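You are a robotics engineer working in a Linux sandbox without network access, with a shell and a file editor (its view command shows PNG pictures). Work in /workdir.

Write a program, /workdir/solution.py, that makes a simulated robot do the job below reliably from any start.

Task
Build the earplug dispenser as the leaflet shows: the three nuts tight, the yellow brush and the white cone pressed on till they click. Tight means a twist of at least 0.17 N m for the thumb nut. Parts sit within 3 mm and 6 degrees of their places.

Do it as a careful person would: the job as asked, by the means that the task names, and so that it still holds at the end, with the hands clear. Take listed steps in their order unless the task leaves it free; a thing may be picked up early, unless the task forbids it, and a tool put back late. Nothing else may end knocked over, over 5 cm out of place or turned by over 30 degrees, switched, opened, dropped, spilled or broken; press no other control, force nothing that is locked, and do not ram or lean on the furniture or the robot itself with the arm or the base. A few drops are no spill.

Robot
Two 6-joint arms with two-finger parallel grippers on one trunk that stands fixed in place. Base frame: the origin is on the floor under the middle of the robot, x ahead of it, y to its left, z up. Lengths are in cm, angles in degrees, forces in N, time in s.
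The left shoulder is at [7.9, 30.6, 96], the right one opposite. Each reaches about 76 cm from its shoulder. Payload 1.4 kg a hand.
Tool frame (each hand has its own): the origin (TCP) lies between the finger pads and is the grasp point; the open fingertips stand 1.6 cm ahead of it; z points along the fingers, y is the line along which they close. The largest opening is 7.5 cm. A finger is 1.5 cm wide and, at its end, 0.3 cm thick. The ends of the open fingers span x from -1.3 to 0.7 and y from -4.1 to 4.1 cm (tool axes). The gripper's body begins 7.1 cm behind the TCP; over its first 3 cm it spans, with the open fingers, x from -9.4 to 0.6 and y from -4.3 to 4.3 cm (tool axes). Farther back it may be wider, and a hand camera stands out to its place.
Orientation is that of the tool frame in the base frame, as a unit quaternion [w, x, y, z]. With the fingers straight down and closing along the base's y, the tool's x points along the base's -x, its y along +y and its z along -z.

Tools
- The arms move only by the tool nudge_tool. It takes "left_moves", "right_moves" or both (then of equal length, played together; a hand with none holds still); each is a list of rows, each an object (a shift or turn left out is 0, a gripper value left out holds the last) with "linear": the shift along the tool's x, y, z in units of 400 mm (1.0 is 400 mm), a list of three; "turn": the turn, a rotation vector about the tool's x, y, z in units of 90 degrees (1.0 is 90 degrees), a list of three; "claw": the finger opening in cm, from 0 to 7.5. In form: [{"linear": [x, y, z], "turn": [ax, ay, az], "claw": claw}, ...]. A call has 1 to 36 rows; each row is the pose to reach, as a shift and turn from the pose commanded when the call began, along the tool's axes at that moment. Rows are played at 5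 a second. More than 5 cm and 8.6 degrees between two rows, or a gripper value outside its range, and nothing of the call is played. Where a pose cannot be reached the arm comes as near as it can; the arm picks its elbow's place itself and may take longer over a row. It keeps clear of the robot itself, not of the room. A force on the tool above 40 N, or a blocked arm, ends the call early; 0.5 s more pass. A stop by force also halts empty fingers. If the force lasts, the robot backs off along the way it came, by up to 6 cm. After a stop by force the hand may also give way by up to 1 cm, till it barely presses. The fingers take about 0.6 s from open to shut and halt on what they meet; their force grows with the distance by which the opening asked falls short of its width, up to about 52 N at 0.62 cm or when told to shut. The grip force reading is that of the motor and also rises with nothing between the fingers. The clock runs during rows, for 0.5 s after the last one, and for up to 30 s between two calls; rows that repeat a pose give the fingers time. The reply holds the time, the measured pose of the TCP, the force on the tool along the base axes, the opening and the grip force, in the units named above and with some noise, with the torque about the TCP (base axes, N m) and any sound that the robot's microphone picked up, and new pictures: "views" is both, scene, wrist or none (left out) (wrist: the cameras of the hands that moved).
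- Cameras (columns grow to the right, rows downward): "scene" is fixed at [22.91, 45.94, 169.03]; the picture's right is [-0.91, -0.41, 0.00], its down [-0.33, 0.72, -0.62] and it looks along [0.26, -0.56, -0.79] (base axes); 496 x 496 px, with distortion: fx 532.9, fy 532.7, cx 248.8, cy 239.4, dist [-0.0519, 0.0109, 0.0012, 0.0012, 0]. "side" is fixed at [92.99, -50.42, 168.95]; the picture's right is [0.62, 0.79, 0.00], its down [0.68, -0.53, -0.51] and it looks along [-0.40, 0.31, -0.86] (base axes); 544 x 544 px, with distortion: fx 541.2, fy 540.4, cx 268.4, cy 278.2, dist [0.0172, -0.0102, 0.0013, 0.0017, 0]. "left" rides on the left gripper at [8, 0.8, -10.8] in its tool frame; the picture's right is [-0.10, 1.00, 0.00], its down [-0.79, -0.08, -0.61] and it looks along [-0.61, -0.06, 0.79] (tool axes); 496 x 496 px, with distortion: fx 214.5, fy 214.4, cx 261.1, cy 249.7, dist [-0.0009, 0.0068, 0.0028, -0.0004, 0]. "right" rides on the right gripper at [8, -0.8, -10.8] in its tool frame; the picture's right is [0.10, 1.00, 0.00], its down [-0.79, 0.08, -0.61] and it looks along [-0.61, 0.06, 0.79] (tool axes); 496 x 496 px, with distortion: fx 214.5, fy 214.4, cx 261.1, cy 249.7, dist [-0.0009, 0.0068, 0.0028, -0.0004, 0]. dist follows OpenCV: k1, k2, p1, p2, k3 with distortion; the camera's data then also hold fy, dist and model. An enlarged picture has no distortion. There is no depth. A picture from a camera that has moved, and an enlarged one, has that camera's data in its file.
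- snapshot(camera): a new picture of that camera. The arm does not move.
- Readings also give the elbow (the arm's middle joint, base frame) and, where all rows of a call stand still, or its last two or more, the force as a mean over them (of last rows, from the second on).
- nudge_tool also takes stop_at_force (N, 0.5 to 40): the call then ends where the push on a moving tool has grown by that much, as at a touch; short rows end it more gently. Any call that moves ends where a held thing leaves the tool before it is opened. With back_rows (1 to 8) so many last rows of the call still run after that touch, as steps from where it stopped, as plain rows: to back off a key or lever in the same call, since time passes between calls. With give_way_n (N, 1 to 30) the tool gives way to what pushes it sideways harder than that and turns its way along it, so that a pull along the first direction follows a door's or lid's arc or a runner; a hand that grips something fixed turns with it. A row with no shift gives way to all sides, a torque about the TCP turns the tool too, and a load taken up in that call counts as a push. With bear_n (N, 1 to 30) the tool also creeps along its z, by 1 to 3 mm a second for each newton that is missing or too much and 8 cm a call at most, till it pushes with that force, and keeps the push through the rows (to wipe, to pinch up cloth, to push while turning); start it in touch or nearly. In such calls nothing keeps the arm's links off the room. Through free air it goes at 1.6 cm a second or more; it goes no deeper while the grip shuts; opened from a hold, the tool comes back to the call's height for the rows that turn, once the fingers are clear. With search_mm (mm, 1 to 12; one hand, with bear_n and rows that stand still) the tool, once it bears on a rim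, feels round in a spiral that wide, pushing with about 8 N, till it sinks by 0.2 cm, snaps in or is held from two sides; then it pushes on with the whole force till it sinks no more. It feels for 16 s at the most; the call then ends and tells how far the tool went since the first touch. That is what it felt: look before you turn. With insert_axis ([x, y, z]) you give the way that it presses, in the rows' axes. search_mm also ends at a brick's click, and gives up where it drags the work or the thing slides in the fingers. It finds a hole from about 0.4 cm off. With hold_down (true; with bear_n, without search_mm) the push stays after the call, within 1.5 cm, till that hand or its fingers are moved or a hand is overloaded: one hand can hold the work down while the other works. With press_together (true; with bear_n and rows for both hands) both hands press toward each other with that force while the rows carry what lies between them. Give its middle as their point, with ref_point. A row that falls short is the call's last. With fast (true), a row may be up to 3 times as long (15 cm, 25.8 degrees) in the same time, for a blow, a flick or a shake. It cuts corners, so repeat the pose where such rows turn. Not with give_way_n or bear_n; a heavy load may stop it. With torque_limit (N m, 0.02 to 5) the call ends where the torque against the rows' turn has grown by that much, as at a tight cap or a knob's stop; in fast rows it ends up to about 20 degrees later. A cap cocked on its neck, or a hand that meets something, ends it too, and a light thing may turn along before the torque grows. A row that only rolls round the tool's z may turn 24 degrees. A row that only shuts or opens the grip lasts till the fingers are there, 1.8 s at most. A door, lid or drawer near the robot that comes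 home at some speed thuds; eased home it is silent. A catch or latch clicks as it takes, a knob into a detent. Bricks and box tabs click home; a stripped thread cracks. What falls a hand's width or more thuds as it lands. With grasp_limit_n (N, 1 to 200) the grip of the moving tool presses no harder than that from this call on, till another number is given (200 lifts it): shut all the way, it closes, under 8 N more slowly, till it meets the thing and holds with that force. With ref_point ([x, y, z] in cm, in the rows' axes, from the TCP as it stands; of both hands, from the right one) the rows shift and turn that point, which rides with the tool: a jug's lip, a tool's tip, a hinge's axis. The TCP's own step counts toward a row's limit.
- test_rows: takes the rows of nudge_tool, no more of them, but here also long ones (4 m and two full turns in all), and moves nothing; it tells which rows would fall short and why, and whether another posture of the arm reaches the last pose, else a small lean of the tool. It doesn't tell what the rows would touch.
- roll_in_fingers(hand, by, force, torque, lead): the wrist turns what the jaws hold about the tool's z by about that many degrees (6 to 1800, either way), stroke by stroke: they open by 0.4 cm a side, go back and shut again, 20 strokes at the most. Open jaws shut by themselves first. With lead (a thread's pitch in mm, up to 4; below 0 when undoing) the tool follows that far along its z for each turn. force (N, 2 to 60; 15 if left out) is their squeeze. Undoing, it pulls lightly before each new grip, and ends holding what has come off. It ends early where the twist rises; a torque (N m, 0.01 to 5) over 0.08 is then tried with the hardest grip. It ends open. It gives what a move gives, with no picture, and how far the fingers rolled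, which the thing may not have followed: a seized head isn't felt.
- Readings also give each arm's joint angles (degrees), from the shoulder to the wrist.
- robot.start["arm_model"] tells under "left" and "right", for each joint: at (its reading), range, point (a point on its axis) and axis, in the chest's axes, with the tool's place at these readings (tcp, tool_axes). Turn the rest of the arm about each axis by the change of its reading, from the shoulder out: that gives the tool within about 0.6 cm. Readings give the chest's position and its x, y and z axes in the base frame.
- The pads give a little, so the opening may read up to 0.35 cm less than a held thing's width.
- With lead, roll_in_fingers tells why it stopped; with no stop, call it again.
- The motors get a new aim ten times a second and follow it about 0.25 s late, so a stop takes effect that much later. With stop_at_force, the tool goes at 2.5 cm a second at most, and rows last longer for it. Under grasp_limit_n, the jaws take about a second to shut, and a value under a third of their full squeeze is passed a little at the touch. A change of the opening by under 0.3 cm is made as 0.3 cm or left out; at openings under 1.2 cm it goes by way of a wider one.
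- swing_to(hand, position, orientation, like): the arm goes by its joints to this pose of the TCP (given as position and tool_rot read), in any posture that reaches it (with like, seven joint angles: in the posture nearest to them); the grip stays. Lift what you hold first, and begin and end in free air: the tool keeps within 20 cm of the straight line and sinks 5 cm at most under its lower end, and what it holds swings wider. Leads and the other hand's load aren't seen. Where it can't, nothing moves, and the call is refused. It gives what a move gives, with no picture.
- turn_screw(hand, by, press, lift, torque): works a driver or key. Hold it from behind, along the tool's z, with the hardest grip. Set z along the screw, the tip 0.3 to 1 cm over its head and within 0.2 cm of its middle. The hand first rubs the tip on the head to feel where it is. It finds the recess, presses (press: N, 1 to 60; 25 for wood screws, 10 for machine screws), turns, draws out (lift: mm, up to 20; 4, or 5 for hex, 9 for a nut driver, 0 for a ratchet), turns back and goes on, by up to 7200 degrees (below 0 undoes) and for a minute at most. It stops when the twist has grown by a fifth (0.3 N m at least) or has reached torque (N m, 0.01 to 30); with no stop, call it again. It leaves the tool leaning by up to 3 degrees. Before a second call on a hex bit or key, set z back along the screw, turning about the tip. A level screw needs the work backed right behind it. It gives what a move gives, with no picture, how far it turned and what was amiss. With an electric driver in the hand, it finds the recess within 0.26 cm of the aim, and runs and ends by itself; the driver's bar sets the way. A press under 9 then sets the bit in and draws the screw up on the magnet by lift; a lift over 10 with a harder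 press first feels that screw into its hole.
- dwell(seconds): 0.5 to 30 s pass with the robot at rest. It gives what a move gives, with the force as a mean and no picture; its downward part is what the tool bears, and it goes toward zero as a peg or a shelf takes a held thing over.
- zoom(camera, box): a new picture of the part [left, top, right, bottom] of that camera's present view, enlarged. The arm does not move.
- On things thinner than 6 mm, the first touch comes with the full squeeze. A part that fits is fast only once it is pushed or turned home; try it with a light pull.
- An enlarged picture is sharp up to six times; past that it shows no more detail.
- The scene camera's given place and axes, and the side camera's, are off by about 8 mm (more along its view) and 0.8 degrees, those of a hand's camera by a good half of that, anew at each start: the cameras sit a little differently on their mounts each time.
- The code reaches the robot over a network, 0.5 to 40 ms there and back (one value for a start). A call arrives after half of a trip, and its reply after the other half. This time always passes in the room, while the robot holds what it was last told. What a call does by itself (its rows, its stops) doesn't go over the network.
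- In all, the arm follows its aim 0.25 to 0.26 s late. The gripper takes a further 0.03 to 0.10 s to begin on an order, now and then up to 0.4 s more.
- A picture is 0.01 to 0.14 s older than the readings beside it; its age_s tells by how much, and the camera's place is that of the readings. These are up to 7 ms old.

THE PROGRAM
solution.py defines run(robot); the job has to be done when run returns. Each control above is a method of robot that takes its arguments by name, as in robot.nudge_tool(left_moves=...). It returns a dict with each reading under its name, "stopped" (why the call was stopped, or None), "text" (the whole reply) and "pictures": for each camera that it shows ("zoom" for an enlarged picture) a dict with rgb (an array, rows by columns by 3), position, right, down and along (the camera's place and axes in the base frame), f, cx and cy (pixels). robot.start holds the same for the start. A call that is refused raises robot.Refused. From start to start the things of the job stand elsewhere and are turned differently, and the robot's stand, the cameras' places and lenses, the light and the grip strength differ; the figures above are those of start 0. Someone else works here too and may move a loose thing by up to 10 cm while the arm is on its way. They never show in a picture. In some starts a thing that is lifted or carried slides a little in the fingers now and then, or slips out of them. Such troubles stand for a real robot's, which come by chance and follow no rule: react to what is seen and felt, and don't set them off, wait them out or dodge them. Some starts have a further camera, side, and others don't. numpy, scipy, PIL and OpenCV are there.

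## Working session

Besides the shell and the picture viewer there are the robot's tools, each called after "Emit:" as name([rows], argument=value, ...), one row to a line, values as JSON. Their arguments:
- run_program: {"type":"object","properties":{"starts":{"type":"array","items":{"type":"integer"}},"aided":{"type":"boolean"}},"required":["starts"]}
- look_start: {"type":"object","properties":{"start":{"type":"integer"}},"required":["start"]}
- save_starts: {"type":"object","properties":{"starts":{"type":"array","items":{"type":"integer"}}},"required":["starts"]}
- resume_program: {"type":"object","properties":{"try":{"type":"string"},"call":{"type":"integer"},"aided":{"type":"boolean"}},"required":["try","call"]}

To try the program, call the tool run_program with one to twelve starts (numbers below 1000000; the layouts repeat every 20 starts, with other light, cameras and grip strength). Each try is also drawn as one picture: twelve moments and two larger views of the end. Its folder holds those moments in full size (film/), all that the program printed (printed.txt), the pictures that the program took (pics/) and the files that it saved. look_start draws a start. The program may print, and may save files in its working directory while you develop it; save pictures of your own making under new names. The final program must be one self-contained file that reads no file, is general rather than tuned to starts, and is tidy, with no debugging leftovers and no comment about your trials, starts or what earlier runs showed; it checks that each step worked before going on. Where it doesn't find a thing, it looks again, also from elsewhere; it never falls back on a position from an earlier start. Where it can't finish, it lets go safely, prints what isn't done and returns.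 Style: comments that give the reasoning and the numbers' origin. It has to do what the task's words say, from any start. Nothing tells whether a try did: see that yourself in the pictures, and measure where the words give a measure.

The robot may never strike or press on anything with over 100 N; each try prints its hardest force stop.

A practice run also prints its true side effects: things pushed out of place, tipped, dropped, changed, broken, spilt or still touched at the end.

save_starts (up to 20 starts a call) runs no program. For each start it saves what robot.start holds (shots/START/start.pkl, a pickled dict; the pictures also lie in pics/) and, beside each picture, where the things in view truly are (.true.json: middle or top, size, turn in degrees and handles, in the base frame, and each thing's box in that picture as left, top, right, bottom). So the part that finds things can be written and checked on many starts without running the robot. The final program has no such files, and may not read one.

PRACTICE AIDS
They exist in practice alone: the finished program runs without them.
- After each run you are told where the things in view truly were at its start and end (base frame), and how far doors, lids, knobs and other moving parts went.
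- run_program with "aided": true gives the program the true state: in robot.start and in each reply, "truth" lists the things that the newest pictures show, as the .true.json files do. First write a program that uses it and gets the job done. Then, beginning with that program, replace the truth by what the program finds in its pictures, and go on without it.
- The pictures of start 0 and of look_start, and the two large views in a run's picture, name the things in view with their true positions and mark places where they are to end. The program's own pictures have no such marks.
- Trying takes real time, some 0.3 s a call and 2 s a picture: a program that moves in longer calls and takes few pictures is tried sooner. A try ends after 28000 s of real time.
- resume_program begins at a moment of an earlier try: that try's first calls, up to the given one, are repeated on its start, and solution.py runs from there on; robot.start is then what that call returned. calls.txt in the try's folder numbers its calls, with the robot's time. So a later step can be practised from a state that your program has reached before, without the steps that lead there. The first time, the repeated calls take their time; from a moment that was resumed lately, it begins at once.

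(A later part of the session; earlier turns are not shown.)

```bash
cd /workdir; cat src/h_look.py src/i_job.py; for f in common.py m_try1.py m_nut3.py build.py rec.py note.py ed.py show.py load.py; do echo "#### $f"; cat dev/$f; done
```

```text
# ---------------------------------------------------------------- the bench: what is where

PARKED = {"left": np.array([30.0, -15, 15, 75, 0, 0]), "right": np.array([-30.0, -15, 15, 75, 0, 0])}
SURVEY = {"right": [((-10, 10), -15), ((-11, -12), 15), ((-11, -34), -10)], "left": [((-10, 12), 15), ((-11, 34), -5)]}


class Trouble(Exception):
    """A step did not go as it should."""


class Bench:
    """The two arms and all that is known to stand on the table."""

    def __init__(self, robot):
        self.robot = robot
        self.fixed = [Body(name, shape, np.eye(4)) for name, shape in
                      (("board", BOARD), ("base", BASE), ("holders", HOLDERS), ("pegs", PEGS))]
        self.loose, self.built = [], []
        self.laid = [Part(kind, pose(place)) for kind, place in LAID.items()]
        views = []
        for name in ("scene", "side"):
            if name in robot.start["pictures"]:
                size = len(robot.start["pictures"][name]["rgb"])
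                picture = robot.zoom(camera=name, box=[0, 0, size, size])["pictures"]["zoom"]
                views.append(View(picture, Camera(camera_pose(picture))))
        likeness, world = find_board(views, self.fixed + self.laid, 75.1)
        self.arms = [Arm(robot, side, inv(world)) for side in ("right", "left")]

    @property
    def bodies(self):
        return self.fixed + self.built + self.loose

    def relief(self, without=None):
        return Relief([body for body in self.bodies if body is not without])

    def travel(self, arm, goal, opening=None):
        """Take an arm to a hand's pose or to joint angles, with the other arm out of its way."""
        for other in self.arms:
            if other is not arm and np.shape(goal) == (4, 4) and norm(other.angles - PARKED[other.side]) > 12:
                self.travel(other, PARKED[other.side])
        if np.shape(goal) == (4, 4):
            goal = arm.solve(goal)[0].clip(LOW, HIGH)
        path = self.relief(arm.held).route(arm, goal, arm.opening if opening is None else opening)
        rows = paced(path, 3.0 if arm.held else 4.0)
        way, aims = arm.lead(rows)
        aims += [aims[-1]] * 2 + [arm.rest(way[-1])]
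        # The fingers keep their opening till they have risen clear of what they stood beside.
        claws = [opening if k >= min(6, len(rows) // 2) else None for k in range(len(aims))]
        return arm.send(aims, claws, way[:-4])

    def viewpoint(self, arm, target, distance, steep, skew, lead):
        """The hand's pose from which its camera sees a target, lead degrees off the picture's middle, clear of the fingers."""
        x, y, _ = target - arm.shoulder[:3, 3]
        azimuth = np.degrees(np.arctan2(y, x)) + skew
        R = attitude(azimuth, steep + lead - 37.6)
        return pose(target - distance * attitude(azimuth, steep)[:, 2] - R @ arm.seat[:3, 3], R)

    def seat_camera(self, arm):
        """Learn how the camera sits on its hand from its view of the fingers, against the bright table."""
        target = np.array([-13, -22 if arm.side == "right" else 22, 0])
        self.travel(arm, self.viewpoint(arm, target, 28, 22, 0, 0), 7)
        views = []
        for opening in (7, 4, 0.8):
            arm.claw(opening)
            blockers = [Body("fingers", fingers(arm.opening), np.eye(4)), Body("palm", PALM, np.eye(4))]
            views.append(arm.picture(Camera(arm.seat, blockers), 120, 170, 280))
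        free = Free([view.camera for view in views], arm.spread[SEAT, SEAT])
        locate([(view, view.camera.blockers[0]) for view in views], free, [], 0.6)
        arm.learn(np.eye(36)[SEAT], free)

    def look(self, arm, spots=(), tiles=(), marks=()):
        """Take a whole picture and enlarged ones, and learn from the landmarks in them where the camera is."""
        camera, rates = arm.camera(), arm.camera_rates()
        marks = self.fixed + self.built + list(marks)
        others = list(dict.fromkeys(self.bodies + marks))
        free = Free([camera, *camera.blockers] + [arm.held] * bool(arm.held),
                    rates @ arm.spread @ rates.T + doubt(0.01, 0.02))
        views = [arm.picture(camera, 0, 0, 496)]
        first = locate(list(product(views, marks)), free, others, 0.6, tries=3)
        views += [arm.close_up(camera, points) for points in spots] + [arm.picture(camera, *tile) for tile in tiles]
        share, count = fit(list(product(views, marks)), free, others, (6, 4, 2, 2))
        surprise = difference(free.T, free.start)
        surprise = np.sqrt(surprise @ free.stiffness @ surprise)
        note("look", arm.side, first, share, count, surprise, difference(free.T, free.start), views=views, bodies=others)
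        if surprise < 6 and share > 0.3:
            arm.learn(rates, free)
        free.move(difference(arm.hand @ arm.seat, free.T))
        return views


# ---------------------------------------------------------------- taking and placing

def turned(spread, R):
    """A pose's covariance, given along the axes R, along the world's."""
    both = np.kron(np.eye(2), R)
    return both @ spread @ both.T


def unspun(spread, part):
    """A covariance without the turn about a round part's own axis, which no picture shows."""
    if part.kind.spins:
        return spread
    axis = np.r_[0, 0, 0, part.T[:3, 2]]
    return inv(inv(spread) + 100 * np.outer(axis, axis))


def extent(part, margin=0.0):
    points = apply(part.T, part.kind.corners)
    return points + margin * unit(points - part.middle)


class Handling(Bench):
    """Moving one part at a time."""

    def refit(self, part, views, shift=0.4, turn=6):
        """Find a part anew near where it is thought to lie. Gives the share of its edges that showed."""
        pairs = list(product(views, [part]))
        spread = doubt((shift, shift, shift / 3), min(turn, 2.5 * turn / part.kind.size))
        share = locate(pairs, Free([part], unspun(spread, part), pose(part.middle)), self.bodies, 0.6)
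        # On level ground it can only lie in a few ways, which settles its height and tilt.
        corners, axis = extent(part), part.T[:3, 2]
        floor = ground(corners)
        rests = [*part.kind.rests, 180 * part.kind.flips]
        rest = min(rests, key=lambda tilt: abs(tilt - angle(axis, UP)))
        if np.ptp(floor) == 0 and abs(corners[:, 2].min() - floor[0]) < 0.3 and abs(rest - angle(axis, UP)) < 8 and rest % 90 == 0:
            R = swing(axis, rot(rest * unit(np.cross(UP, axis))) @ UP) @ part.T[:3, :3]
            part.T = pose(part.middle - R @ part.kind.middle, R)
            part.T = raised(part.T, floor[0] - extent(part)[:, 2].min())
            spread = doubt((0.1, 0.1, 0.05), (0.2, 0.2, 2))
            share = fit(pairs, Free([part], unspun(spread, part), pose(part.middle)), self.bodies)[0]
        note("refit", part.name, share, part.T[:3, 3], angle(part.T[:3, 2], UP), views=views, bodies=self.bodies)
        return share

    def look_at_held(self, arm, spots):
        """Measure how the held part sits in the fingers."""
        part = arm.held
        views = self.look(arm, spots)
        before = part.T
        # The jaws centre it and set it square; along them it may have slid or swung.
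        spread = turned(doubt((0.12, 0.05, 0.12), (1.5, 3, 1.5)), arm.hand[:3, :3])
        free = Free([part], unspun(spread, part), pose(apply(arm.hand, PAD)))
        share = locate(list(product(views, [part])), free, self.bodies, 0.55)
        arm.grip = inv(arm.hand) @ part.T
        note("held", part.name, share, np.kron(np.eye(2), arm.hand[:3, :3].T) @ difference(free.T, free.start),
             np.sqrt(np.diag(free.spread)), views=views, bodies=self.bodies)
        return share

    def gap(self, hand, part):
        """How much wider than a part the jaws have room to open there."""
        relief = self.relief(part)
        return next((gap for gap, margin, _ in ROOMS if relief.fits(hand[None], part.kind.width, gap, margin)[0]), ROOMS[-1][0])

    def take(self, leg):
        """Pick up the leg's part. Gives the leg as it is after a close look."""
        arm, part, kind = leg.arm, leg.part, leg.part.kind
        for _ in range(2):
            hand = leg.start @ leg.grasp
            above = max(extent(part)[:, 2].max() - apply(hand, PAD)[2], 0) + 1.3
            self.travel(arm, raised(hand, above + 2.5), min(kind.width + 3, 7.4))
            views = self.look(arm, [extent(part, 0.7)])
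            if self.refit(part, views[1:]) < 0.3:
                raise Trouble(f"the {kind.name} is not where it was seen")
            leg = Leg(arm, part, picks(arm, part, self.relief(part)), leg.ahead)
            if np.isinf(leg.cost):
                raise Trouble(f"the {kind.name} can't be reached")
            change = difference(leg.start @ leg.grasp, hand)
            if norm(change[:3]) < 1.5 and norm(change[3:]) < 12:
                break
        hand = leg.start @ leg.grasp
        opening = kind.width + self.gap(hand, part)
        slack = np.diag(1 / np.array([0.13, 0.13, 0.13, 2.5, 2.5, 3]))
        arm.line(raised(hand, above), claw=opening)
        arm.settle(raised(hand, above), PAD, slack / (1 + opening - kind.width))
        arm.line(hand, 0.6)
        arm.settle(hand, PAD, slack, 6)
        arm.claw(0, 6, grasp_limit_n=kind.squeeze)
        note("took", kind.name, arm.side, arm.opening, arm.reply[arm.side + "_grip_force"], difference(arm.hand, hand))
        if not kind.width - 0.6 < arm.opening < kind.width + 0.4:
            raise Trouble(f"the fingers missed the {kind.name}")
        # The jaws have drawn the part to their middle and set it square.
        axis = leg.start[:3, 2] * np.sign(leg.start[:3, 2] @ part.T[:3, 2])
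        R = swing(part.T[:3, 2], axis) @ part.T[:3, :3]
        part.T = pose(apply(leg.start, kind.middle) - R @ kind.middle, R)
        leg.goal = leg.goal @ inv(leg.start) @ part.T
        miss = difference(inv(arm.hand) @ hand, np.eye(4)) * (1, 0, 1, 0, 1, 0)
        arm.held, arm.grip = part, pose(miss[:3], rot(miss[3:])) @ inv(hand) @ part.T
        arm.line(raised(arm.hand, 2.5), 0.8)
        return leg

    def align(self, arm, goal, point, height):
        """Bring the held part to where the shoulder alone, lowering it by this height, takes it to a goal."""
        hand = goal @ inv(arm.grip)
        sink = arm.rates(arm.solve(hand)[0], point)[:3, 1]
        hand = moved(hand, sink * height / sink[2])
        weights = np.diag(1 / np.array([0.05, 0.05, 0.25, 1.5, 1.5, 0.5 if arm.held.kind.spins == 360 else 3]))
        weights[:2, 2] = -sink[:2] / sink[2] * weights[0, 0]
        if norm(difference(hand, arm.hand)[:3]) > 0.5:
            arm.line(hand, 0.6)
        return arm.settle(hand, apply(arm.grip @ inv(goal), point), weights)

    def put(self, leg, place):
        """Bring the held part to the leg's goal and let go of it there."""
        arm, part, kind, goal = leg.arm, leg.part, leg.part.kind, leg.goal
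        lowest = apply(goal, kind.corners)[:, 2].min()
        entry = place[2, 3] + kind.entry - lowest if leg.last else 0.0
        point = np.r_[goal[:2, 3], lowest + entry]
        spots = [np.r_[apply(raised(goal, entry + 1), kind.corners), [point - UP]]]
        if leg.last and kind.spins == 360:
            spots = [rod + np.r_[np.eye(3), -np.eye(3)] * 2 for rod in np.array(on_rods(ROD_TOP + 0.5))]

        def height():
            return (part.middle - apply(goal, kind.middle))[2]

        self.travel(arm, raised(goal, entry + 1.5) @ inv(arm.grip))
        self.look_at_held(arm, spots)
        self.align(arm, raised(goal, entry), point, 0.5)
        for attempt in range(4):
            self.look_at_held(arm, spots)
            self.align(arm, raised(goal, entry), point, 0.5)
            depth = min(entry, 0.5)
            for push in range(4):
                rate = arm.rates(arm.angles, point)[2, 1]
                arm.follow([arm.angles + np.eye(6)[1] * (entry - depth - 0.1 - 0.3 * push - height()) / rate])
                note("sink", height() - entry, difference(part.T, goal), arm.reply[arm.side + "_ft_force"])
                if height() < entry - depth + 0.1:
                    break
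            else:
                arm.line(raised(arm.hand, 0.6))
                continue
            break
        for _ in range(3):
            if height() > 0.15:
                arm.line(raised(goal, -0.1) @ inv(arm.grip), 0.8)
                note("down", height(), difference(part.T, goal), arm.reply[arm.side + "_ft_force"])

    def let_go(self, arm):
        part = arm.held
        arm.held = None
        arm.claw(part.kind.width + self.gap(arm.hand, part))
        arm.line(raised(arm.hand, max(extent(part)[:, 2].max() - apply(arm.hand, PAD)[2], 0) + 3), 0.8)
#### common.py
KN={k.name:k for k in KINDS}
def layout(robot):
    LAY=pickle.load(open('/workdir/dev/lay.pkl','rb')); st=lambda s:{3:(0,-5),15:(0,-5),16:(0,-5),6:(-15,-15),9:(-15,-15),18:(-15,-15)}.get(s,(0,0))
    C=np.array([t['centre'] for t in robot.start['truth']])
    s=min(LAY,key=lambda s:np.sort([norm(C-apply(T,KN[n].middle)-(61+st(s)[0],-12+st(s)[1],75.1),axis=1).min() for n,T in LAY[s]])[:9].sum())
    note('layout',s); return s,[Part(KN[n],T) for n,T in LAY[s]]
def begin(robot,sides=('right','left')):
    B=Bench(robot); s,P=layout(robot); B.loose=B.laid+P; B.layout=s
    for A in B.arms:
        if A.side in sides:
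            B.seat_camera(A)
            for t,skew in SURVEY[A.side]:
                B.travel(A,B.viewpoint(A,np.array([*t,0.]),40,32,skew,20),.3); B.look(A,tiles=[(40,0,240),(230,0,240)],marks=B.laid)
    return B
def save(B):
    """checkpoint for resume_program, keyed by the robot's clock"""
    import os
    d={'arms':[{k:v for k,v in vars(A).items() if k not in('robot','held','reply','lens')}|{'held':B.loose.index(A.held) if A.held else None,'lens':{**A.lens,'rgb':[0]*496},'reply':{**A.reply,'pictures':None}} for A in B.arms],
       'loose':[(p.name,p.T) for p in B.loose],'built':[(p.name,p.T) for p in B.built]}
    os.makedirs('ck',exist_ok=True); pickle.dump(d,open('ck_%d.pkl'%NOTE['robot'].n,'wb')); note('SAVED')
def restore(robot,f,cls):
    d=pickle.load(open(f,'rb')); B=cls.__new__(cls); B.robot=robot
    B.fixed=[Body(n,sh,np.eye(4)) for n,sh in(("board", BOARD), ("base", BASE), ("holders", HOLDERS), ("pegs", PEGS))]
    B.loose=[Part(KN[n],T) for n,T in d['loose']]; B.built=[Part(KN[n],T) for n,T in d['built']]; B.arms=[]; B.laid=[]
    for a in d['arms']:
        A=Arm.__new__(Arm); vars(A).update(a); A.robot=robot; A.held=None if a['held'] is None else B.loose[a['held']]; B.arms.append(A)
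    return B
#### m_try1.py
def main(robot):
    B=begin(robot); B.__class__=Handling; save(B)
    for k in KINDS[:7]:
        for pl in k.places:
            for i in range(3):
                L=plan(B,[p for p in B.loose if p.kind is k],pose(pl)); note('LEG',k.name,L.arm.side,L.cost,L.last,B.arms[0].reply['clock'])
                L=B.take(L); B.put(L,pose(pl)); B.let_go(L.arm); p=L.part
                p.T=raised(L.goal,(pl[2] if L.last else 0)-apply(L.goal,k.corners)[:,2].min()); T=p.T
                V=B.look(L.arm,[extent(p,.7)]); B.refit(p,V[1:],.15,2); note('END',difference(p.T,T))
                if L.last: break
            B.loose.remove(p); B.built.append(p); save(B)
#### m_nut3.py
def extra(r): return [l for l in r['text'].split('\n') if not l.startswith(('clock','left_','right_','chest','right joints','left joints'))]
def main(robot):
    B=restore(robot,'/workdir/runs/017_start8/ck_443.pkl',Handling); k=NUT; pl=pose(NUT.places[1])
    L=plan(B,[p for p in B.loose if p.kind is k][1:2],pl); L=B.take(L); A=L.arm; p=L.part
    L.goal=raised(L.goal,.7); B.put(L,pl); B.let_go(A); z=.62; A=B.arms[0]; p.T=raised(pl,z)
    S=widest_sweep(A,pl,B.relief(p)); note('sweep',len(S)); m=len(S)//2
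    def yaw():
        T=robot.snapshot(camera='right')['truth']; return [(t['centre'],t['yaw']) for t in T if t['name']=='thumb nut' and t['centre'][2]>80 or t['name']=='axle plate']
    B.travel(A,raised(S[m],z+2),4.4); B.look(A,[extent(p,1)]); B.travel(A,raised(S[0],z+2),4.4); A.line(raised(S[0],z))
    n=int(5*(len(S)-1)/8)+2; u=np.r_[0,.5,np.arange(1.5,n-1),n-1]/(n-1)
    arc=np.array([pl@pose(R=rot(-UP*5*(len(S)-1)*a))@inv(pl)@S[0] for a in u]); total=0
    while total<2500:
        H=A.hand; e0=apply(H,PAD)-apply(raised(S[0],z),PAD); t=A.reply['clock']
        way,aims=A.lead(A.solve(raised(arc[1:],z))[0]); r=A.send([A.aim]+aims+[aims[-1]],0,way,grasp_limit_n=20); total+=5*(len(S)-1); z=max(.62-total/3600,0)
        e1=apply(A.hand,PAD)-apply(raised(S[-1],z),PAD)
        back=np.r_[raised(arc[-1:],z+.7),raised(arc[-2::-1],z+1.2),raised(arc[:1],z+.5),raised(arc[:1],z)]
        way,aims=A.lead(A.solve(back)[0]); aims=[A.aim]+aims+[aims[-1],A.rest(way[-1])]; A.send(aims,[3,3,3,3]+[3.8]*(len(aims)-4),way)
        note('turn',total,e0,e1,r['right_grip_force'],r['right_wrist_torque'],r['right_ft_force'],extra(r),A.reply['clock']-t,yaw() if total>1800 else '')
    save(B); j=m-2; A.follow(paced(np.r_[[A.angles],A.solve(np.r_[raised(S[:j],1.3),S[j:j+1]])[0]],4),3.1)
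    for grip in(20,32,200,200):
        A.line(S[j]); A.settle(S[j],PAD,np.diag(1/np.array([.15,.15,.15,2,2,5])),4); A.claw(0,1,grasp_limit_n=grip); H=A.hand; o=[]
        path=A.solve(np.array([pl@pose(R=rot(-UP*1.5*a))@inv(pl)@H for a in range(1,11)]))[0]; way,aims=A.lead(path)
        for a in aims:
            r=A.send([a]); o.append((difference(A.hand,H)[5],r['right_wrist_torque'][2]))
            if extra(r): note(extra(r))
        o.append((0,robot.dwell(seconds=2)['right_wrist_torque'][2]))
        note('grip',grip,r['right_grip_force'],yaw(),'\n',np.array(o).T); A.send([A.rest(A.q)]); A.claw(3,1); note(yaw())
    for lim in(.15,.3):
        A.line(S[j]); A.claw(0,1); H=A.hand; way,aims=A.lead(A.solve(np.array([pl@pose(R=rot(-UP*1*a))@inv(pl)@H for a in range(1,25)]))[0])
        r=A.send(aims,torque_limit=lim); note(lim,difference(A.hand,H),r['right_wrist_torque'],extra(r),yaw()); A.claw(3,1)
#### build.py
"""build.py [main.py] : src/*.py (+ dev recorder + main) -> solution.py"""
import glob,sys
s=''.join(open(f).read() for f in sorted(glob.glob('/workdir/src/*.py')))
if len(sys.argv)>1:
    s+='\n\n'+open('/workdir/dev/note.py').read()+open('/workdir/dev/rec.py').read()
    for m in sys.argv[1:]: s+='\n\n'+open(m).read()
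open('/workdir/solution.py','w').write(s); compile(s,'solution.py','exec'); print(len(s.splitlines()),'lines')
#### rec.py
import pickle, sys, time, traceback
np.set_printoptions(precision=2, suppress=True, linewidth=200)
class Recorder:
    def __init__(s, robot):
        s.robot, s.f, s.n = robot, open('rec.pkl', 'wb'), 0
        s.start, s.Refused = robot.start, robot.Refused
        s.real = {}
        s.put('start', {}, robot.start)
    def put(s, name, kw, r):
        r = dict(r)
        r['pictures'] = {k: {**p, 'rgb': cv2.imencode('.png', p['rgb'])[1]} for k, p in (r.get('pictures') or {}).items()}
        pickle.dump((name, kw, r), s.f); s.f.flush()
    def __getattr__(s, name):
        def call(**kw):
            t = time.time(); r = getattr(s.robot, name)(**kw); s.n += 1
            e = s.real.setdefault(name, [0, 0]); e[0] += 1; e[1] += time.time() - t
            s.put(name, kw, {**r, 'real': time.time() - t}); return r
        return call
def run(robot):
    out = sys.stdout; sys.stdout = open('log.txt', 'w', buffering=1); t = time.time(); R = Recorder(robot); msg = ''; NOTE['robot'] = R
    try: msg = main(R) or ''
    except Exception: msg = traceback.format_exc()[-600:]; traceback.print_exc(file=sys.stdout)
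    sys.stdout = out
    print(msg, 'real %.0f' % (time.time() - t), {k: (v[0], round(v[1])) for k, v in R.real.items()})
#### note.py
NOTE={'n':0,'shots':[]}
def note(*a,views=None,bodies=()):
    R=NOTE.get('robot'); n=R.n if R else 0
    print(n,*[('%.2f'%x if isinstance(x,(float,np.floating)) else str(x).replace('  ',' ').replace('  ',' ')) for x in a])
    if views and R and not NOTE.get('replay'):
        with open('notes.pkl','ab') as f: pickle.dump((n,a[0],len(views),views[0].camera.T,views[0].camera.blockers[0].T,[(b.name,b.T) for b in bodies]),f)
#### ed.py
def sub(f,a,b,n=1):
    f=f if f.startswith('/') else '/workdir/src/'+f+'.py'
    s=open(f).read(); assert a in s,(f,a); open(f,'w').write(s.replace(a,b) if n==0 else s.replace(a,b,n))
def between(f,a,b,new):
    """replace from the start of a up to (not including) b; b None: to the end"""
    f=f if f.startswith('/') else '/workdir/src/'+f+'.py'
    s=open(f).read(); i=s.index(a); j=len(s) if b is None else s.index(b,i+1); open(f,'w').write(s[:i]+new+s[j:])
#### show.py
"""show.py run tag first last [step] : overlays of noted views -> /tmp/a.png ; joints(run,a,b,side)"""
from load import *
from close1 import notes
SH={k.name:k.shape for k in KINDS}|{'board':BOARD,'base':BASE,'holders':HOLDERS,'pegs':PEGS}
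def rd(r): return glob.glob('/workdir/runs/'+r.replace('/','_start'))[0]
def joints(run,a,b,side='right'):
    A=Arm.__new__(Arm); A.side=side; q0=None
    for i,(n,k,r) in enumerate(records(rd(run))):
        if a<=i<=b and n!='zoom':
            q=A.motor_angles(r); print(i,n[:5],len(k.get(side+'_moves',[])),q if q0 is None else q-q0,r[side+'_position'],r[side+'_ft_force'],r[side+'_gripper_width'],r['stopped'] or ''); q0=q
def noted(run,tags,a,b):
    d=rd(run); R=records(d); out=[]
    for n,tag,k,T,H,B in notes(d):
        if a<=n<=b and tag in tags.split(','):
            side=R[n][1]['camera']; w=[r[side+'_gripper_width'] for _,_,r in R[:n] if side+'_gripper_width' in r][-1]
            cam=Camera(T,[Body('f',fingers(w),H),Body('p',PALM,H)])
            out.append((n,[View(decode(R[i][2])['pictures']['zoom'],cam) for i in range(n-k+1,n+1)],[Body(m,SH[m],t) for m,t in B]))
    return out
if __name__=='__main__':
    a=sys.argv
    if a[2] in('right','left'): joints(a[1],int(a[3]),int(a[4]),a[2])
    else:
        N=noted(a[1],a[2],int(a[3]),int(a[4]))[::int(a[5]) if len(a)>5 else 1]; I=[(n,overlay(v,B,v.camera.blockers)) for n,V,B in N for v in V][:12]
        mont([i for n,i in I],'/tmp/a.png',min(len(I),3 if len(I)<7 else 4),labels=[n for n,i in I],size=496 if len(I)<7 else 400)
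#### load.py
import os; os.environ["OMP_NUM_THREADS"]=os.environ["OPENBLAS_NUM_THREADS"]="1"
import glob,sys,pickle,time
sys.path.insert(0,'/workdir/dev')
from util import *
for _f in sorted(glob.glob('/workdir/src/*.py')):
    exec(compile(open(_f).read(),_f,'exec'))
exec(open('/workdir/dev/note.py').read())
np.set_printoptions(precision=2,suppress=True,linewidth=200)
def bright(a,g=.7): return (255*(a/255.)**g).astype('uint8')
def overlay(view,bodies,others=(),up=1,crop=None):
    im=bright(view.rgb)
    if up!=1: im=cv2.resize(im,None,fx=up,fy=up,interpolation=cv2.INTER_CUBIC)
    for b in bodies:
        P,px,n,d=drawn(view,b.T,seen_edges(view.camera.T[:3,3],b,list(bodies)+list(others)))
        if not len(P): continue
        o,c=edge_offsets(view,px,n,2)
        for p,g in zip(px,(c>0)&(abs(o)<1.2)):
            u,v=np.round((p+.5)*up-.5).astype(int); im[v,u]=(0,255,0) if g else (255,0,0)
    return im
def records(d):
    out=[]
    with open(d+'/rec.pkl','rb') as f:
        while True:
            try: out.append(pickle.load(f))
            except Exception: return out
def decode(r):
    r=dict(r); r['pictures']={k:{**p,'rgb':cv2.imdecode(p['rgb'],1)} for k,p in r['pictures'].items()}; return r
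class EndOfRecord(Exception): pass
class Replay:
    class Refused(Exception): pass
    def __init__(s,d,stop=None): s.R=records(d); s.start=decode(s.R[0][2]); s.n=0; s.stop=stop
    def __getattr__(s,name):
        def call(**kw):
            s.n+=1
            if s.n>=len(s.R) or s.n==s.stop: raise EndOfRecord('end')
            if s.R[s.n][0]!=name: raise EndOfRecord(f'call {s.n}: {name} but recorded {s.R[s.n][0]}')
            return decode(s.R[s.n][2])
        return call
```

```bash
cd /workdir; ls runs | tr '\n' ' '; du -sh runs; df -h . | tail -1; cat runs/017_start8/log.txt | cut -c1-170 | head -150
```

```text
002_start0 004_start0 004_start20 004_start40 004_start60 005_start0 005_start20 006_start0 007_start0 007_start20 007_start41 007_start62 008_start20 009_start100 009_start106 010_start0 010_start1 010_start10 010_start11 010_start2 010_start3 010_start4 010_start5 010_start6 010_start7 010_start8 010_start9 011_start12 011_start13 011_start14 011_start15 011_start16 011_start17 011_start18 011_start19 012_start0 013_start0 013_start1 013_start2 013_start4 014_start1 015_start1 016_start0 016_start1 016_start3 016_start8 017_start0 017_start3 017_start6 017_start8 018_start8 019_start1 019_start8 020_start8 021_start8 1.6G	runs
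/dev/vda        252G  3.1G   79G   4% /
4 layout 8
16 look right 0.73 0.76 7291 1.60 [-0.59 -2.23 0.41 -0.78 -1.97 3.24]
20 look right 0.70 0.71 5943 2.08 [-0.26 -0.08 -0.06 0.65 -0.21 -0.23]
24 look right 0.75 0.77 2855 2.23 [ 0.03 0.21 0.05 0.27 -0.18 0. ]
36 look left 0.72 0.75 6888 1.53 [-1.03 -2.34 0.51 0.49 -1.78 2.34]
40 look left 0.65 0.71 6123 2.53 [ 0.3 0.17 -0.18 -0.53 -0.02 0.18]
40 SAVED
40 LEG cup right 0.00 True 31.30
44 look right 0.75 0.75 588 2.75 [-0.19 -0.06 -0.02 -0.33 -0.01 0.32]
44 refit cup 0.76 [-14.44 15.03 0.03] 0.06
45 settle 0 0.40
46 settle 0 0.78
47 took cup right 4.62 11.80 [ 0.01 0.04 0.1 -0.06 -0.19 0. ]
51 look right 0.67 0.68 782 1.56 [-0.01 0.01 -0.02 -0.08 -0.13 -0.04]
51 held cup 0.66 [-0.12 -0.01 0.01 -0.04 -0.51 0.03] [0.02 0.01 0.01 0.14 0.12 0.1 ]
56 settle 4 0.56
58 look right 0.66 0.67 746 1.38 [-0.03 0.05 -0.01 0.11 0.05 -0.06]
58 held cup 0.66 [ 0.04 0.01 -0.05 -0. 0.19 0. ] [0.02 0.01 0.01 0.15 0.12 0.1 ]
65 settle 7 1.40
66 sink -0.23 [-0.12 -0.06 0.07 -0.46 1.29 -0.1 ] [1.5, 0.0, -0.1]
70 look right 0.76 0.77 912 1.38 [-0.03 0.05 0.02 0.05 0.01 0.03]
70 refit cup 0.79 [-2.84 -0.1 0.89] 0.14
70 END [-0.14 -0.1 0.09 0.02 -0.14 -0. ]
70 SAVED
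70 LEG long sleeve right 0.85 True 97.50
73 look right 0.71 0.69 281 1.80 [-0.06 -0.09 -0.12 -0.22 0.24 -0.01]
73 refit long sleeve 0.88 [-20.99 29.75 -1.05] 0.11
74 settle 0 0.74
79 settle 4 0.92
80 took long sleeve right 1.48 52.90 [-0.08 -0.06 0.05 -0.32 0.01 0.11]
84 look right 0.89 0.87 314 1.23 [ 0.03 -0.11 -0. -0.09 -0.01 -0.1 ]
84 held long sleeve 0.90 [-0.08 -0. 0.03 0.03 -1.83 -0.04] [0.05 0.02 0.01 0.4 1.07 0.1 ]
87 settle 2 1.14
89 look right 0.89 0.87 323 0.86 [ 0.03 0. 0.01 0.03 -0.08 0.04]
89 held long sleeve 0.86 [ 0. -0. -0.01 -0.1 -0.61 0.14] [0.06 0.02 0.01 0.4 1.07 0.1 ]
92 settle 3 1.05
93 sink 0.28 [ 0.22 0.07 10.56 0.46 -0.37 -0.07] [-3.0, -1.3, -1.2]
94 sink -1.26 [ 0.1 0.03 9.02 0.12 0.83 -0.07] [-2.2, -0.1, -1.0]
95 down 0.41 [ 0.12 0.01 0.41 0.01 -0.37 -0.03] [-1.6, 0.4, -0.3]
96 down 0.30 [ 0.12 0.03 0.3 0.15 -0.29 -0.16] [-3.4, -1.0, 0.2]
97 down 0.12 [ 0.12 0. 0.12 0.04 -0.23 0.15] [-3.3, -0.7, 0.3]
101 look right 0.80 0.82 543 1.99 [ 0.01 0.03 -0.08 -0. -0.01 -0.06]
101 refit long sleeve 0.73 [ 6.51 -0.03 0.81] 0.10
101 END [-0.09 -0.03 0.01 -0.06 -0.07 -0. ]
101 SAVED
101 LEG long sleeve left 0.50 True 150.20
105 look left 0.65 0.72 99 0.90 [ 0.04 0.06 -0.08 0.18 0.16 0.02]
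105 refit long sleeve 0.75 [-1.13 43.14 -1. ] 0.14
106 settle 0 0.54
108 settle 1 0.88
109 took long sleeve left 1.48 53.40 [ 0.08 0. -0.09 0. -0.05 0.02]
113 look left 0.72 0.71 1110 3.87 [ 0.14 0.02 -0.15 0.02 0.14 -0.34]
113 held long sleeve 0.84 [-0.03 -0.01 -0.04 -0.02 -1.94 0.03] [0.05 0.04 0.01 0.74 0.9 0.1 ]
115 settle 1 0.99
117 look left 0.71 0.72 1178 2.01 [ 0.11 0.14 0.01 0.05 -0.03 0.19]
117 held long sleeve 0.86 [ 0.02 -0.01 -0.03 -0.05 -0.18 0.08] [0.05 0.04 0.01 0.7 0.84 0.1 ]
120 settle 3 1.08
121 sink 0.05 [-0. 0. 10.33 0.04 0.4 -0.37] [-0.3, 1.6, -0.7]
122 sink -0.09 [-0.02 -0.02 10.19 0.07 0.46 -0.39] [1.1, -0.1, 0.9]
123 sink -0.48 [ 0.07 -0.12 9.8 -0.02 0.45 -0.49] [-0.5, 0.0, 0.5]
124 down 0.05 [ 0.03 -0.1 0.05 -0.04 0.19 0.22] [-3.3, 2.7, 1.3]
128 look left 0.65 0.64 1299 4.62 [ 0.11 -0.02 -0.12 0.02 0.04 -0.07]
128 refit long sleeve 0.92 [-2.09 6.07 0.8 ] 0.09
128 END [ 0.11 -0.13 -0. -0.04 0.08 -0. ]
128 SAVED
128 LEG long sleeve left 4.00 False 158.20
131 look left 0.74 0.72 327 2.63 [ 0.1 -0.05 -0.03 0.04 -0.26 0.25]
131 refit long sleeve 0.95 [-10.48 43.43 -1.14] 0.14
132 settle 0 0.22
135 settle 2 0.97
136 took long sleeve left 1.46 52.70 [ 0.06 -0.07 -0.11 -0.04 0.13 0.11]
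140 look left 0.68 0.68 600 2.54 [ 0.03 0.08 0.08 0.04 -0.1 -0.17]
140 held long sleeve 0.77 [-0.14 -0.02 0.23 0.27 0.68 -0.08] [0.03 0.03 0.04 0.21 0.22 0.1 ]
149 settle 8 1.17
151 look left 0.68 0.67 576 1.89 [ 0.03 0.07 -0.02 0.13 -0.08 0.02]
151 held long sleeve 0.85 [-0.06 -0.01 0.1 -0.2 0.54 0.06] [0.03 0.02 0.03 0.18 0.2 0.1 ]
152 settle 1 0.86
153 sink 0.19 [0.13 0.01 0.19 0.94 0.64 0.56] [-0.7, 0.5, -0.7]
154 sink -0.25 [-0.05 0.04 -0.25 1.19 1.07 0.55] [-1.0, 0.6, 0.6]
158 look left 0.65 0.66 755 0.85 [ 0. 0.01 -0.01 -0.06 0.01 -0.04]
158 refit long sleeve 0.79 [-16.15 16.14 -0.06] 0.22
158 END [-0.15 0.14 -0.06 -0.15 -0.16 -0. ]
158 LEG long sleeve right 0.00 True 158.20
162 look right 0.59 0.58 790 1.73 [ 0.03 -0.07 -0.06 -0.13 0.07 0.02]
162 refit long sleeve 0.91 [-16.11 16.21 -0.03] 0.06
163 settle 0 0.53
164 settle 0 0.44
165 took long sleeve right 1.48 53.30 [ 0.02 0.04 0.05 0.04 -0.01 0.11]
169 look right 0.60 0.64 1602 0.94 [ 0. 0.05 -0.02 0.04 -0. 0.07]
169 held long sleeve 0.86 [-0.11 0. -0.03 0.09 0.57 -0.08] [0.03 0.01 0.01 0.18 0.3 0.1 ]
170 settle 0 0.95
172 look right 0.62 0.65 1567 2.34 [ 0.03 -0.06 0.02 0.04 -0.05 -0.1 ]
172 held long sleeve 0.87 [-0. -0. 0. -0.03 -0.01 0.02] [0.03 0.01 0.01 0.18 0.31 0.1 ]
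178 settle 6 1.24
179 sink -0.63 [ 0.04 0.01 9.65 -0.26 1.11 0.59] [-0.3, -0.5, 0.0]
180 down 0.15 [ 0.11 0.07 0.15 0.19 -0.13 -0.15] [0.7, 0.5, -0.7]
181 down 0.08 [ 0.07 0.09 0.08 0.08 -0.23 0.05] [0.8, -1.4, 0.8]
185 look right 0.59 0.63 1429 1.40 [-0.02 -0.02 -0.04 0.02 0.01 -0.11]
185 refit long sleeve 0.83 [-2.23 -6.15 0.82] 0.01
185 END [-0.03 0.05 0.02 -0. -0.01 0. ]
185 SAVED
185 LEG axle plate right 0.81 True 303.50
188 look right 0.86 0.85 196 2.78 [-0.02 0.16 -0.02 0.16 -0.11 0.26]
188 refit axle plate 0.85 [ 0.06 19. 0.02] 0.16
191 settle 2 1.06
193 settle 1 0.50
194 took axle plate right 1.07 53.20 [ 0.09 0.01 0.03 0.06 -0.05 0. ]
200 look right 0.62 0.64 1072 2.41 [-0.03 -0.08 -0.13 -0.08 0.12 -0.12]
200 held axle plate 0.83 [-0.01 -0. -0.07 -0.23 0. -0.41] [0.01 0.01 0. 0.04 0.04 0.16]
204 settle 3 0.84
208 look right 0.63 0.64 1018 1.44 [ 0.01 -0.05 0. -0. -0.02 -0.06]
208 held axle plate 0.83 [-0. 0. -0. 0.01 -0.02 0. ] [0.01 0.01 0. 0.04 0.04 0.16]
214 settle 6 1.22
215 sink -0.74 [-0.08 -0.05 5.04 -0.02 1.64 -0.11] [-2.0, -0.5, -1.2]
216 down 0.15 [ 0.05 -0.03 0.15 -0.22 0.18 0.09] [-0.9, -0.4, -0.4]
220 look right 0.61 0.63 1209 1.64 [ 0.03 0.01 -0.03 0.05 0.02 0.02]
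220 refit axle plate 0.83 [0.06 0.03 5.35] 0.17
220 END [ 0.06 0.03 0.05 0.06 -0.15 0.04]
220 SAVED
220 LEG short sleeve right 0.64 True 349.80
223 look right 0.60 0.62 1713 4.21 [-0.1 -0.02 -0.17 0.1 0.35 0.28]
223 refit short sleeve 0.92 [-10.43 -13.55 0.05] 0.10
224 settle 0 0.94
231 settle 6 3.01
232 took short sleeve right 1.46 52.80 [ 0.21 0. 0.34 0.36 -0.27 -0.07]
236 look right 0.90 0.88 306 0.82 [ 0.02 -0.05 -0.02 0.02 -0. -0.07]
236 held short sleeve 0.93 [-0.17 0. 0. -0.35 -2.42 0.52] [0.05 0.02 0.01 0.52 1.1 0.1 ]
241 settle 4 1.23
243 look right 0.87 0.87 347 2.47 [-0.03 0.09 0.02 -0.01 -0.02 0.16]
243 held short sleeve 0.86 [-0.02 -0.02 0.03 -0.31 -0.42 0.43] [0.06 0.02 0.02 0.57 1.2 0.1 ]
246 settle 3 1.22
247 sink 0.07 [ 0.04 0.03 5.35 -0.38 -0.16 0.54] [-0.4, -0.3, 0.4]
248 sink 0.03 [ 0.04 0.04 5.31 -0.33 -0.13 0.59] [-1.4, -1.2, -1.2]
249 sink -0.18 [ 0.19 0.04 5.1 -0.33 -0.18 0.54] [-0.6, -0.2, 0.3]
250 sink -0.93 [ 0.22 0.08 4.35 -0.35 0.14 0.62] [-2.8, -0.4, -0.9]
251 down 0.25 [ 0.24 0.06 0.25 0.16 -0.16 -0.12] [1.3, 0.5, -0.2]
252 down 0.26 [ 0.27 0.06 0.26 0. -0.27 0.11] [-0.6, -0.7, 0.4]
253 down 0.21 [ 0.25 0.07 0.21 0.11 -0.37 0.05] [2.4, 1.5, 0.5]
257 look right 0.76 0.76 363 0.50 [-0.02 -0.01 -0.01 -0.04 0.04 -0.03]
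257 refit short sleeve 0.95 [ 6.65 -0.01 5.81] 1.05
257 END [ 0.05 -0.01 0.01 -0.25 1.02 0. ]
257 SAVED
257 LEG short sleeve right 0.00 True 405.30
260 look right 0.60 0.60 1388 2.55 [-0.05 0.1 -0.03 -0.06 0.16 0.12]
260 refit short sleeve 0.93 [-10.41 -18.56 0.03] 0.11
261 settle 0 0.64
265 settle 3 1.23
266 took short sleeve right 1.46 53.40 [ 0.1 0. -0.1 0.15 0.19 0.03]
270 look right 0.68 0.68 823 0.81 [-0.01 0.02 -0.01 -0.01 0.01 0.11]
270 held short sleeve 0.84 [-0.21 -0. 0.15 -0.56 1.89 0.62] [0.03 0.02 0. 0.45 0.42 0.1 ]
```

View /workdir/start0/pics/000_side.png

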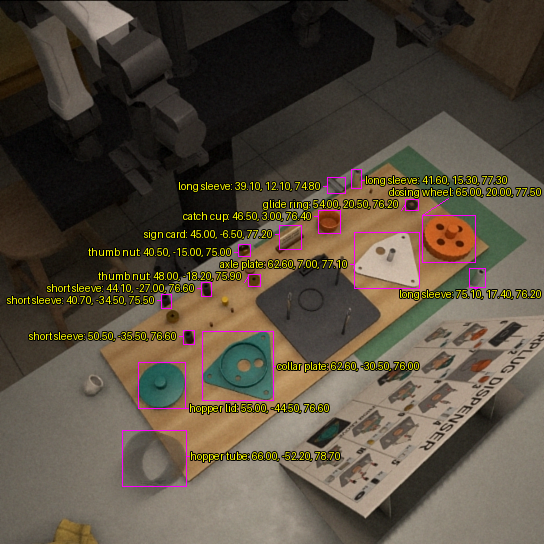

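```bash
cd /workdir; sed -n 150,330p runs/017_start8/log.txt | grep -v "look\|settle 0" | cut -c1-150; echo; cat runs/021_start8/log.txt | cut -c1-170 | head -32
```

```text
270 held short sleeve 0.84 [-0.21 -0. 0.15 -0.56 1.89 0.62] [0.03 0.02 0. 0.45 0.42 0.1 ]
275 settle 4 1.05
277 held short sleeve 0.91 [-0.06 0.01 0.12 0.22 0.26 -0.26] [0.03 0.02 0. 0.41 0.4 0.1 ]
280 settle 3 0.94
281 sink -0.12 [ 0.03 0.01 5.16 -0.33 1.27 -0.34] [-2.0, -1.0, -0.5]
282 sink -0.13 [ 0.04 0.01 5.15 -0.31 1.22 -0.34] [0.1, -1.0, 0.7]
283 sink -0.16 [ 0.06 0.03 5.12 -0.31 1.24 -0.34] [-1.3, -0.3, 2.0]
284 sink -0.89 [ 0.26 0.11 4.39 -0.31 1.2 -0.35] [0.6, 0.0, -0.5]
285 down 1.05 [ 0.43 0.18 1.05 0.44 -1.01 0.01] [-1.0, 1.3, 2.2]
286 down 0.95 [ 0.41 0.18 0.95 0.58 -1.16 -0.05] [-2.0, -0.3, 1.4]
287 down 0.93 [ 0.39 0.22 0.93 0.5 -1.16 0.05] [-1.2, -1.2, -0.1]
291 refit short sleeve 0.82 [-2.12 6.21 5.79] 0.99
291 END [ 0.08 0.01 -0.01 0.35 -0.92 -0. ]
291 SAVED
291 LEG short sleeve right 0.00 True 457.20
294 refit short sleeve 0.92 [-10.43 -23.52 -0.01] 0.07
299 settle 3 1.18
300 took short sleeve right 1.46 52.90 [ 0.14 -0.06 -0.04 -0.12 0.23 -0.45]
304 held short sleeve 0.82 [-0.11 -0.01 0.05 -0.01 0.32 0.01] [0.03 0.01 0.01 0.29 0.32 0.1 ]
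307 settle 2 1.01
309 held short sleeve 0.78 [-0.04 -0. 0.05 -0. -0.02 0. ] [0.04 0.01 0.01 0.31 0.32 0.1 ]
310 sink -0.15 [ 0.1 0.01 5.13 -0.51 0.81 0.37] [0.5, -0.6, -0.4]
311 sink -0.21 [ 0.13 0.01 5.07 -0.55 0.78 0.45] [0.3, 0.5, 0.3]
312 sink -0.38 [ 0.19 0.04 4.9 -0.52 0.79 0.39] [0.2, -0.3, 0.1]
313 sink -1.40 [ 0.16 0.1 3.88 -0.73 1.46 0.44] [-0.8, -0.7, -0.5]
314 down 0.24 [ 0.23 0.06 0.24 0.07 -0.42 -0. ] [-0.5, 0.6, -0.7]
315 down 0.14 [ 0.25 0.06 0.14 0.11 -0.59 0. ] [-0.7, 0.1, -0.4]
319 refit short sleeve 0.80 [-2.1 -6.16 5.77] 0.44
319 END [ 0.1 0.04 -0.03 0.15 -0.41 -0. ]
319 SAVED
319 LEG glide ring right 3.77 True 500.50
322 refit glide ring 0.95 [-6.8 32.65 0.72] 0.77
325 refit glide ring 0.93 [-6.75 32.63 0.75] 0.35
329 settle 3 0.77
336 settle 6 1.62
337 took glide ring right 2.50 53.30 [-0.05 -0.15 0.12 0.76 2. 0.94]
341 held glide ring 0.78 [-0.13 0. 0.04 3.86 1.07 -5.43] [0.09 0.04 0.01 0.21 0.25 0.1 ]
344 settle 2 0.88
346 held glide ring 0.84 [-0.04 0.01 0.08 0.66 0.55 -0.84] [0.09 0.05 0. 0.21 0.2 0.1 ]
348 settle 2 1.09
349 sink -0.05 [ 0.1 0.04 2.85 -0.77 0.93 -1.12] [-1.8, 0.1, 0.0]
350 sink -0.05 [ 0.12 -0.03 2.85 -0.76 0.93 -1.19] [-0.5, -0.6, 0.7]
351 sink -0.06 [ 0.21 -0.04 2.84 -0.73 0.76 -1.23] [-1.5, -0.2, 0.7]
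352 sink -0.31 [ 0.47 0.04 2.59 -0.55 0.21 -1.21] [-3.2, 0.8, 0.1]
355 held glide ring 0.79 [-0.02 0.03 0.04 -0.13 -0.7 0.03] [0.09 0.05 0. 0.26 0.29 0.1 ]
359 settle 3 0.53
360 sink -0.04 [ 0.09 0.02 2.86 -0.39 0.69 -0.23] [-1.1, 0.6, 0.6]
361 sink -0.07 [ 0.15 0.05 2.83 -0.33 0.54 -0.21] [-0.6, -0.6, 1.1]
362 sink -0.26 [ 0.44 0.13 2.64 -0.14 -0.17 -0.21] [-0.6, 0.1, 0.9]
363 sink -1.68 [ 0.37 0.1 1.22 -0.37 0.67 -0.21] [-2.9, -0.4, -0.4]
364 down 0.60 [ 0.34 0.18 0.6 0.15 -0.95 0.1 ] [0.9, 0.4, -0.7]
365 down 0.55 [ 0.37 0.12 0.55 0.25 -0.98 -0.02] [0.7, -0.1, -0.3]
366 down 0.53 [ 0.38 0.08 0.53 0.29 -0.99 -0.02] [0.9, 0.2, -0.1]
370 refit glide ring 0.92 [0.09 0.03 5.83] 0.69
370 END [ 0.09 0.03 0.03 -0.26 0.64 0. ]
370 SAVED
370 LEG wheel left 1.86 True 575.80
374 refit wheel 0.71 [ 3.91 31.99 0.05] 0.10
379 settle 3 0.91
380 took wheel left 2.07 52.80 [-0.05 -0.05 -0.02 0.8 0.47 0.74]
384 held wheel 0.89 [-0.09 0.01 0.16 -0.33 0.71 -0.25] [0.01 0.01 0. 0.04 0.04 1.27]
391 settle 6 0.71
393 held wheel 0.84 [-0. 0.01 0.01 0.11 -0. 0.11] [0.01 0.01 0. 0.06 0.06 1.25]
397 settle 4 0.92
398 sink -0.14 [ 0.2 0.04 2.66 0.28 0.29 -0.84] [-2.4, 1.3, -1.4]
399 sink -0.90 [ 0.15 0.08 1.9 0.62 0.73 -0.84] [-4.4, 3.4, -0.5]
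400 down 0.31 [ 0.14 -0.08 0.31 -0.2 -0.31 -0.21] [1.2, -1.2, -0.9]
401 down 0.36 [ 0.19 -0.15 0.36 -0.41 -0.46 -0.17] [-1.2, 0.4, -0.7]
402 down 0.34 [ 0.17 -0.11 0.34 -0.36 -0.37 -0.17] [2.0, -0.3, -0.9]
406 refit wheel 0.65 [ 0.02 -0.07 6.43] 0.11
406 END [ 0.02 -0.07 0.03 -0.06 0.09 -1. ]
406 SAVED
406 LEG collar plate right 0.06 True 582.20
410 refit collar plate 0.69 [ -0.02 -18.58 0. ] 0.10
413 took collar plate right 0.27 53.00 [ 0.1 0.02 0.1 -0.16 -0.11 -0.1 ]
419 held collar plate 0.69 [-0.11 0.04 0.09 0.53 -0.02 1.95] [0.02 0.01 0.01 0.05 0.07 0.15]
422 settle 2 0.84
426 held collar plate 0.69 [-0. 0. 0.01 -0.01 -0.04 -0.01] [0.02 0.01 0.01 0.04 0.06 0.14]
427 sink -0.18 [ 0.03 0.02 2.12 -0.62 0.55 0.09] [-2.6, -0.3, -1.8]
428 sink -0.27 [ 0.07 0.05 2.03 -0.59 0.5 0.11] [-2.7, -1.0, 0.1]
429 sink -0.32 [ 0.09 0.05 1.98 -0.59 0.48 0.1 ] [-2.0, -1.0, 0.0]
430 sink -0.38 [ 0.08 0.09 1.92 -0.6 0.52 0.15] [-2.6, -1.8, -0.1]
435 held collar plate 0.70 [ 0.06 -0.01 -0.13 0.27 -0.11 0.86] [0.02 0.01 0.01 0.04 0.06 0.13]
436 settle 1 0.73
437 sink -0.22 [-0.04 0.01 2.08 -0.64 0.63 -0.1 ] [-1.4, -0.2, -0.7]
438 sink -0.42 [-0.02 -0.04 1.88 -0.68 0.74 -0.16] [-1.4, -0.2, -1.6]
439 down 0.15 [ 0.03 0.03 0.15 -0.16 0.09 -0.14] [-2.3, -0.2, -0.8]
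443 refit collar plate 0.74 [0.08 0.04 8.81] 0.10
443 END [ 0.08 0.04 0.01 -0.07 0.07 -0.35]
443 SAVED

5 look left 0.65 0.64 555 2.59 [-0.16 -0.06 -0.1 -0.04 0.02 -0.22]
5 refit thumb nut 0.77 [-18.29 -16.46 -0. ] 2.62
7 settle 1 0.38
8 settle 0 0.99
9 took thumb nut left 2.26 53.20 [-0.05 -0.11 0.02 -0.19 -0.03 -0.19]
13 look left 0.63 0.63 1401 3.58 [ 0.07 0.23 -0.13 0.11 0.1 0.19]
13 held thumb nut 0.48 [-0.06 0.01 0.22 0.09 -2.86 -0.27] [0.06 0.04 0.01 0.43 0.48 0.1 ]
14 settle 0 0.74
16 look left 0.65 0.64 1483 1.70 [ 0.01 -0. -0.04 -0.01 -0.05 -0.04]
16 held thumb nut 0.51 [-0.08 -0.01 0.13 -0.05 0.62 0.13] [0.06 0.05 0.01 0.43 0.46 0.1 ]
18 settle 2 1.13
19 sink -0.16 [0.09 0.13 0.92 1.21 1.45 0.35] [-0.5, -0.1, -1.0]
20 sink -0.18 [0.27 0.01 0.9 0.79 0.96 0.41] [-1.6, 0.6, -0.1]
21 sink -0.24 [ 0.44 -0.24 0.84 0.27 0.21 0.29] [-1.7, 1.5, -0.8]
22 sink -0.70 [ 0.46 -0.42 0.38 0.1 -0.06 0.18] [-0.1, -0.7, 0.1]
23 down 0.51 [ 0.35 -0.45 0.51 -0.85 -1.44 0.09] [4.5, -2.8, -2.9]
24 down 0.55 [ 0.41 -0.33 0.55 -0.89 -1.41 0.11] [3.8, -3.1, -2.2]
25 down 0.55 [ 0.46 -0.26 0.55 -0.89 -1.43 0.02] [4.1, -3.0, -1.9]
27 sweep 22
31 look right 0.61 0.62 1186 2.27 [-0.01 0.07 -0.05 -0.09 -0.06 0.2 ]
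35 turn 105 [ 0.16 0.01 -0. ] [1.17 0.5 1.3 ] 35.50 [-0.01, -0.04, 0.12] [-3.5, -4.9, 1.3] [] 14.10 
37 turn 210 [ 0.51 -0.16 0.05] [-0.05 -0.08 -0.07] 22.20 [0.05, 0.0, 0.11] [-5.0, -5.8, 0.6] [] 11.60 
39 turn 315 [ 0.53 -0.11 0.28] [-0. -0.09 -0. ] 22.00 [0.03, 0.01, 0.07] [-6.1, -5.6, 0.9] [] 11.80 
41 turn 420 [ 0.47 -0.06 0.03] [ 0.03 -0.03 -0.08] 21.90 [-0.01, 0.05, 0.1] [-4.5, -5.7, -0.4] [] 11.50 
43 turn 525 [ 0.57 -0.06 0.07] [-0.1 -0.01 -0.16] 22.00 [0.08, -0.03, 0.11] [-5.2, -5.5, 0.1] [] 11.90 
45 turn 630 [ 0.5 -0.11 -0.04] [-0.04 -0.03 -0.2 ] 22.30 [0.0, 0.02, 0.05] [-5.6, -5.3, -0.2] [] 11.70 
47 turn 735 [ 0.49 -0.1 0.06] [-0.09 0.02 -0.26] 21.80 [0.06, 0.05, 0.09] [-5.3, -5.5, 0.1] [] 11.70 
49 turn 840 [ 0.5 -0.09 0.09] [-0.01 0. -0.06] 21.80 [0.07, -0.02, 0.12] [-4.1, -6.6, 0.4] [] 11.70 
51 turn 945 [ 0.26 -0.2 -0.19] [-0.15 0.04 -0.24] 22.20 [0.04, 0.05, 0.1] [-4.8, -4.9, -1.1] [] 11.50 
53 turn 1050 [ 0.39 -0.15 0.05] [-0.01 -0. -0.04] 22.80 [0.07, 0.0, 0.09] [-5.2, -5.5, -0.4] [] 11.40 
55 turn 1155 [ 0.48 -0.04 -0.23] [-0.04 0.08 -0.34] 22.10 [0.02, 0.02, 0.09] [-4.8, -5.6, -0.4] [] 11.50 
57 turn 1260 [ 0.4 -0.06 -0.25] [-0.06 0.08 -0.21] 22.10 [0.05, -0.05, 0.09] [-5.3, -5.3, 0.8] [] 11.50 
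```

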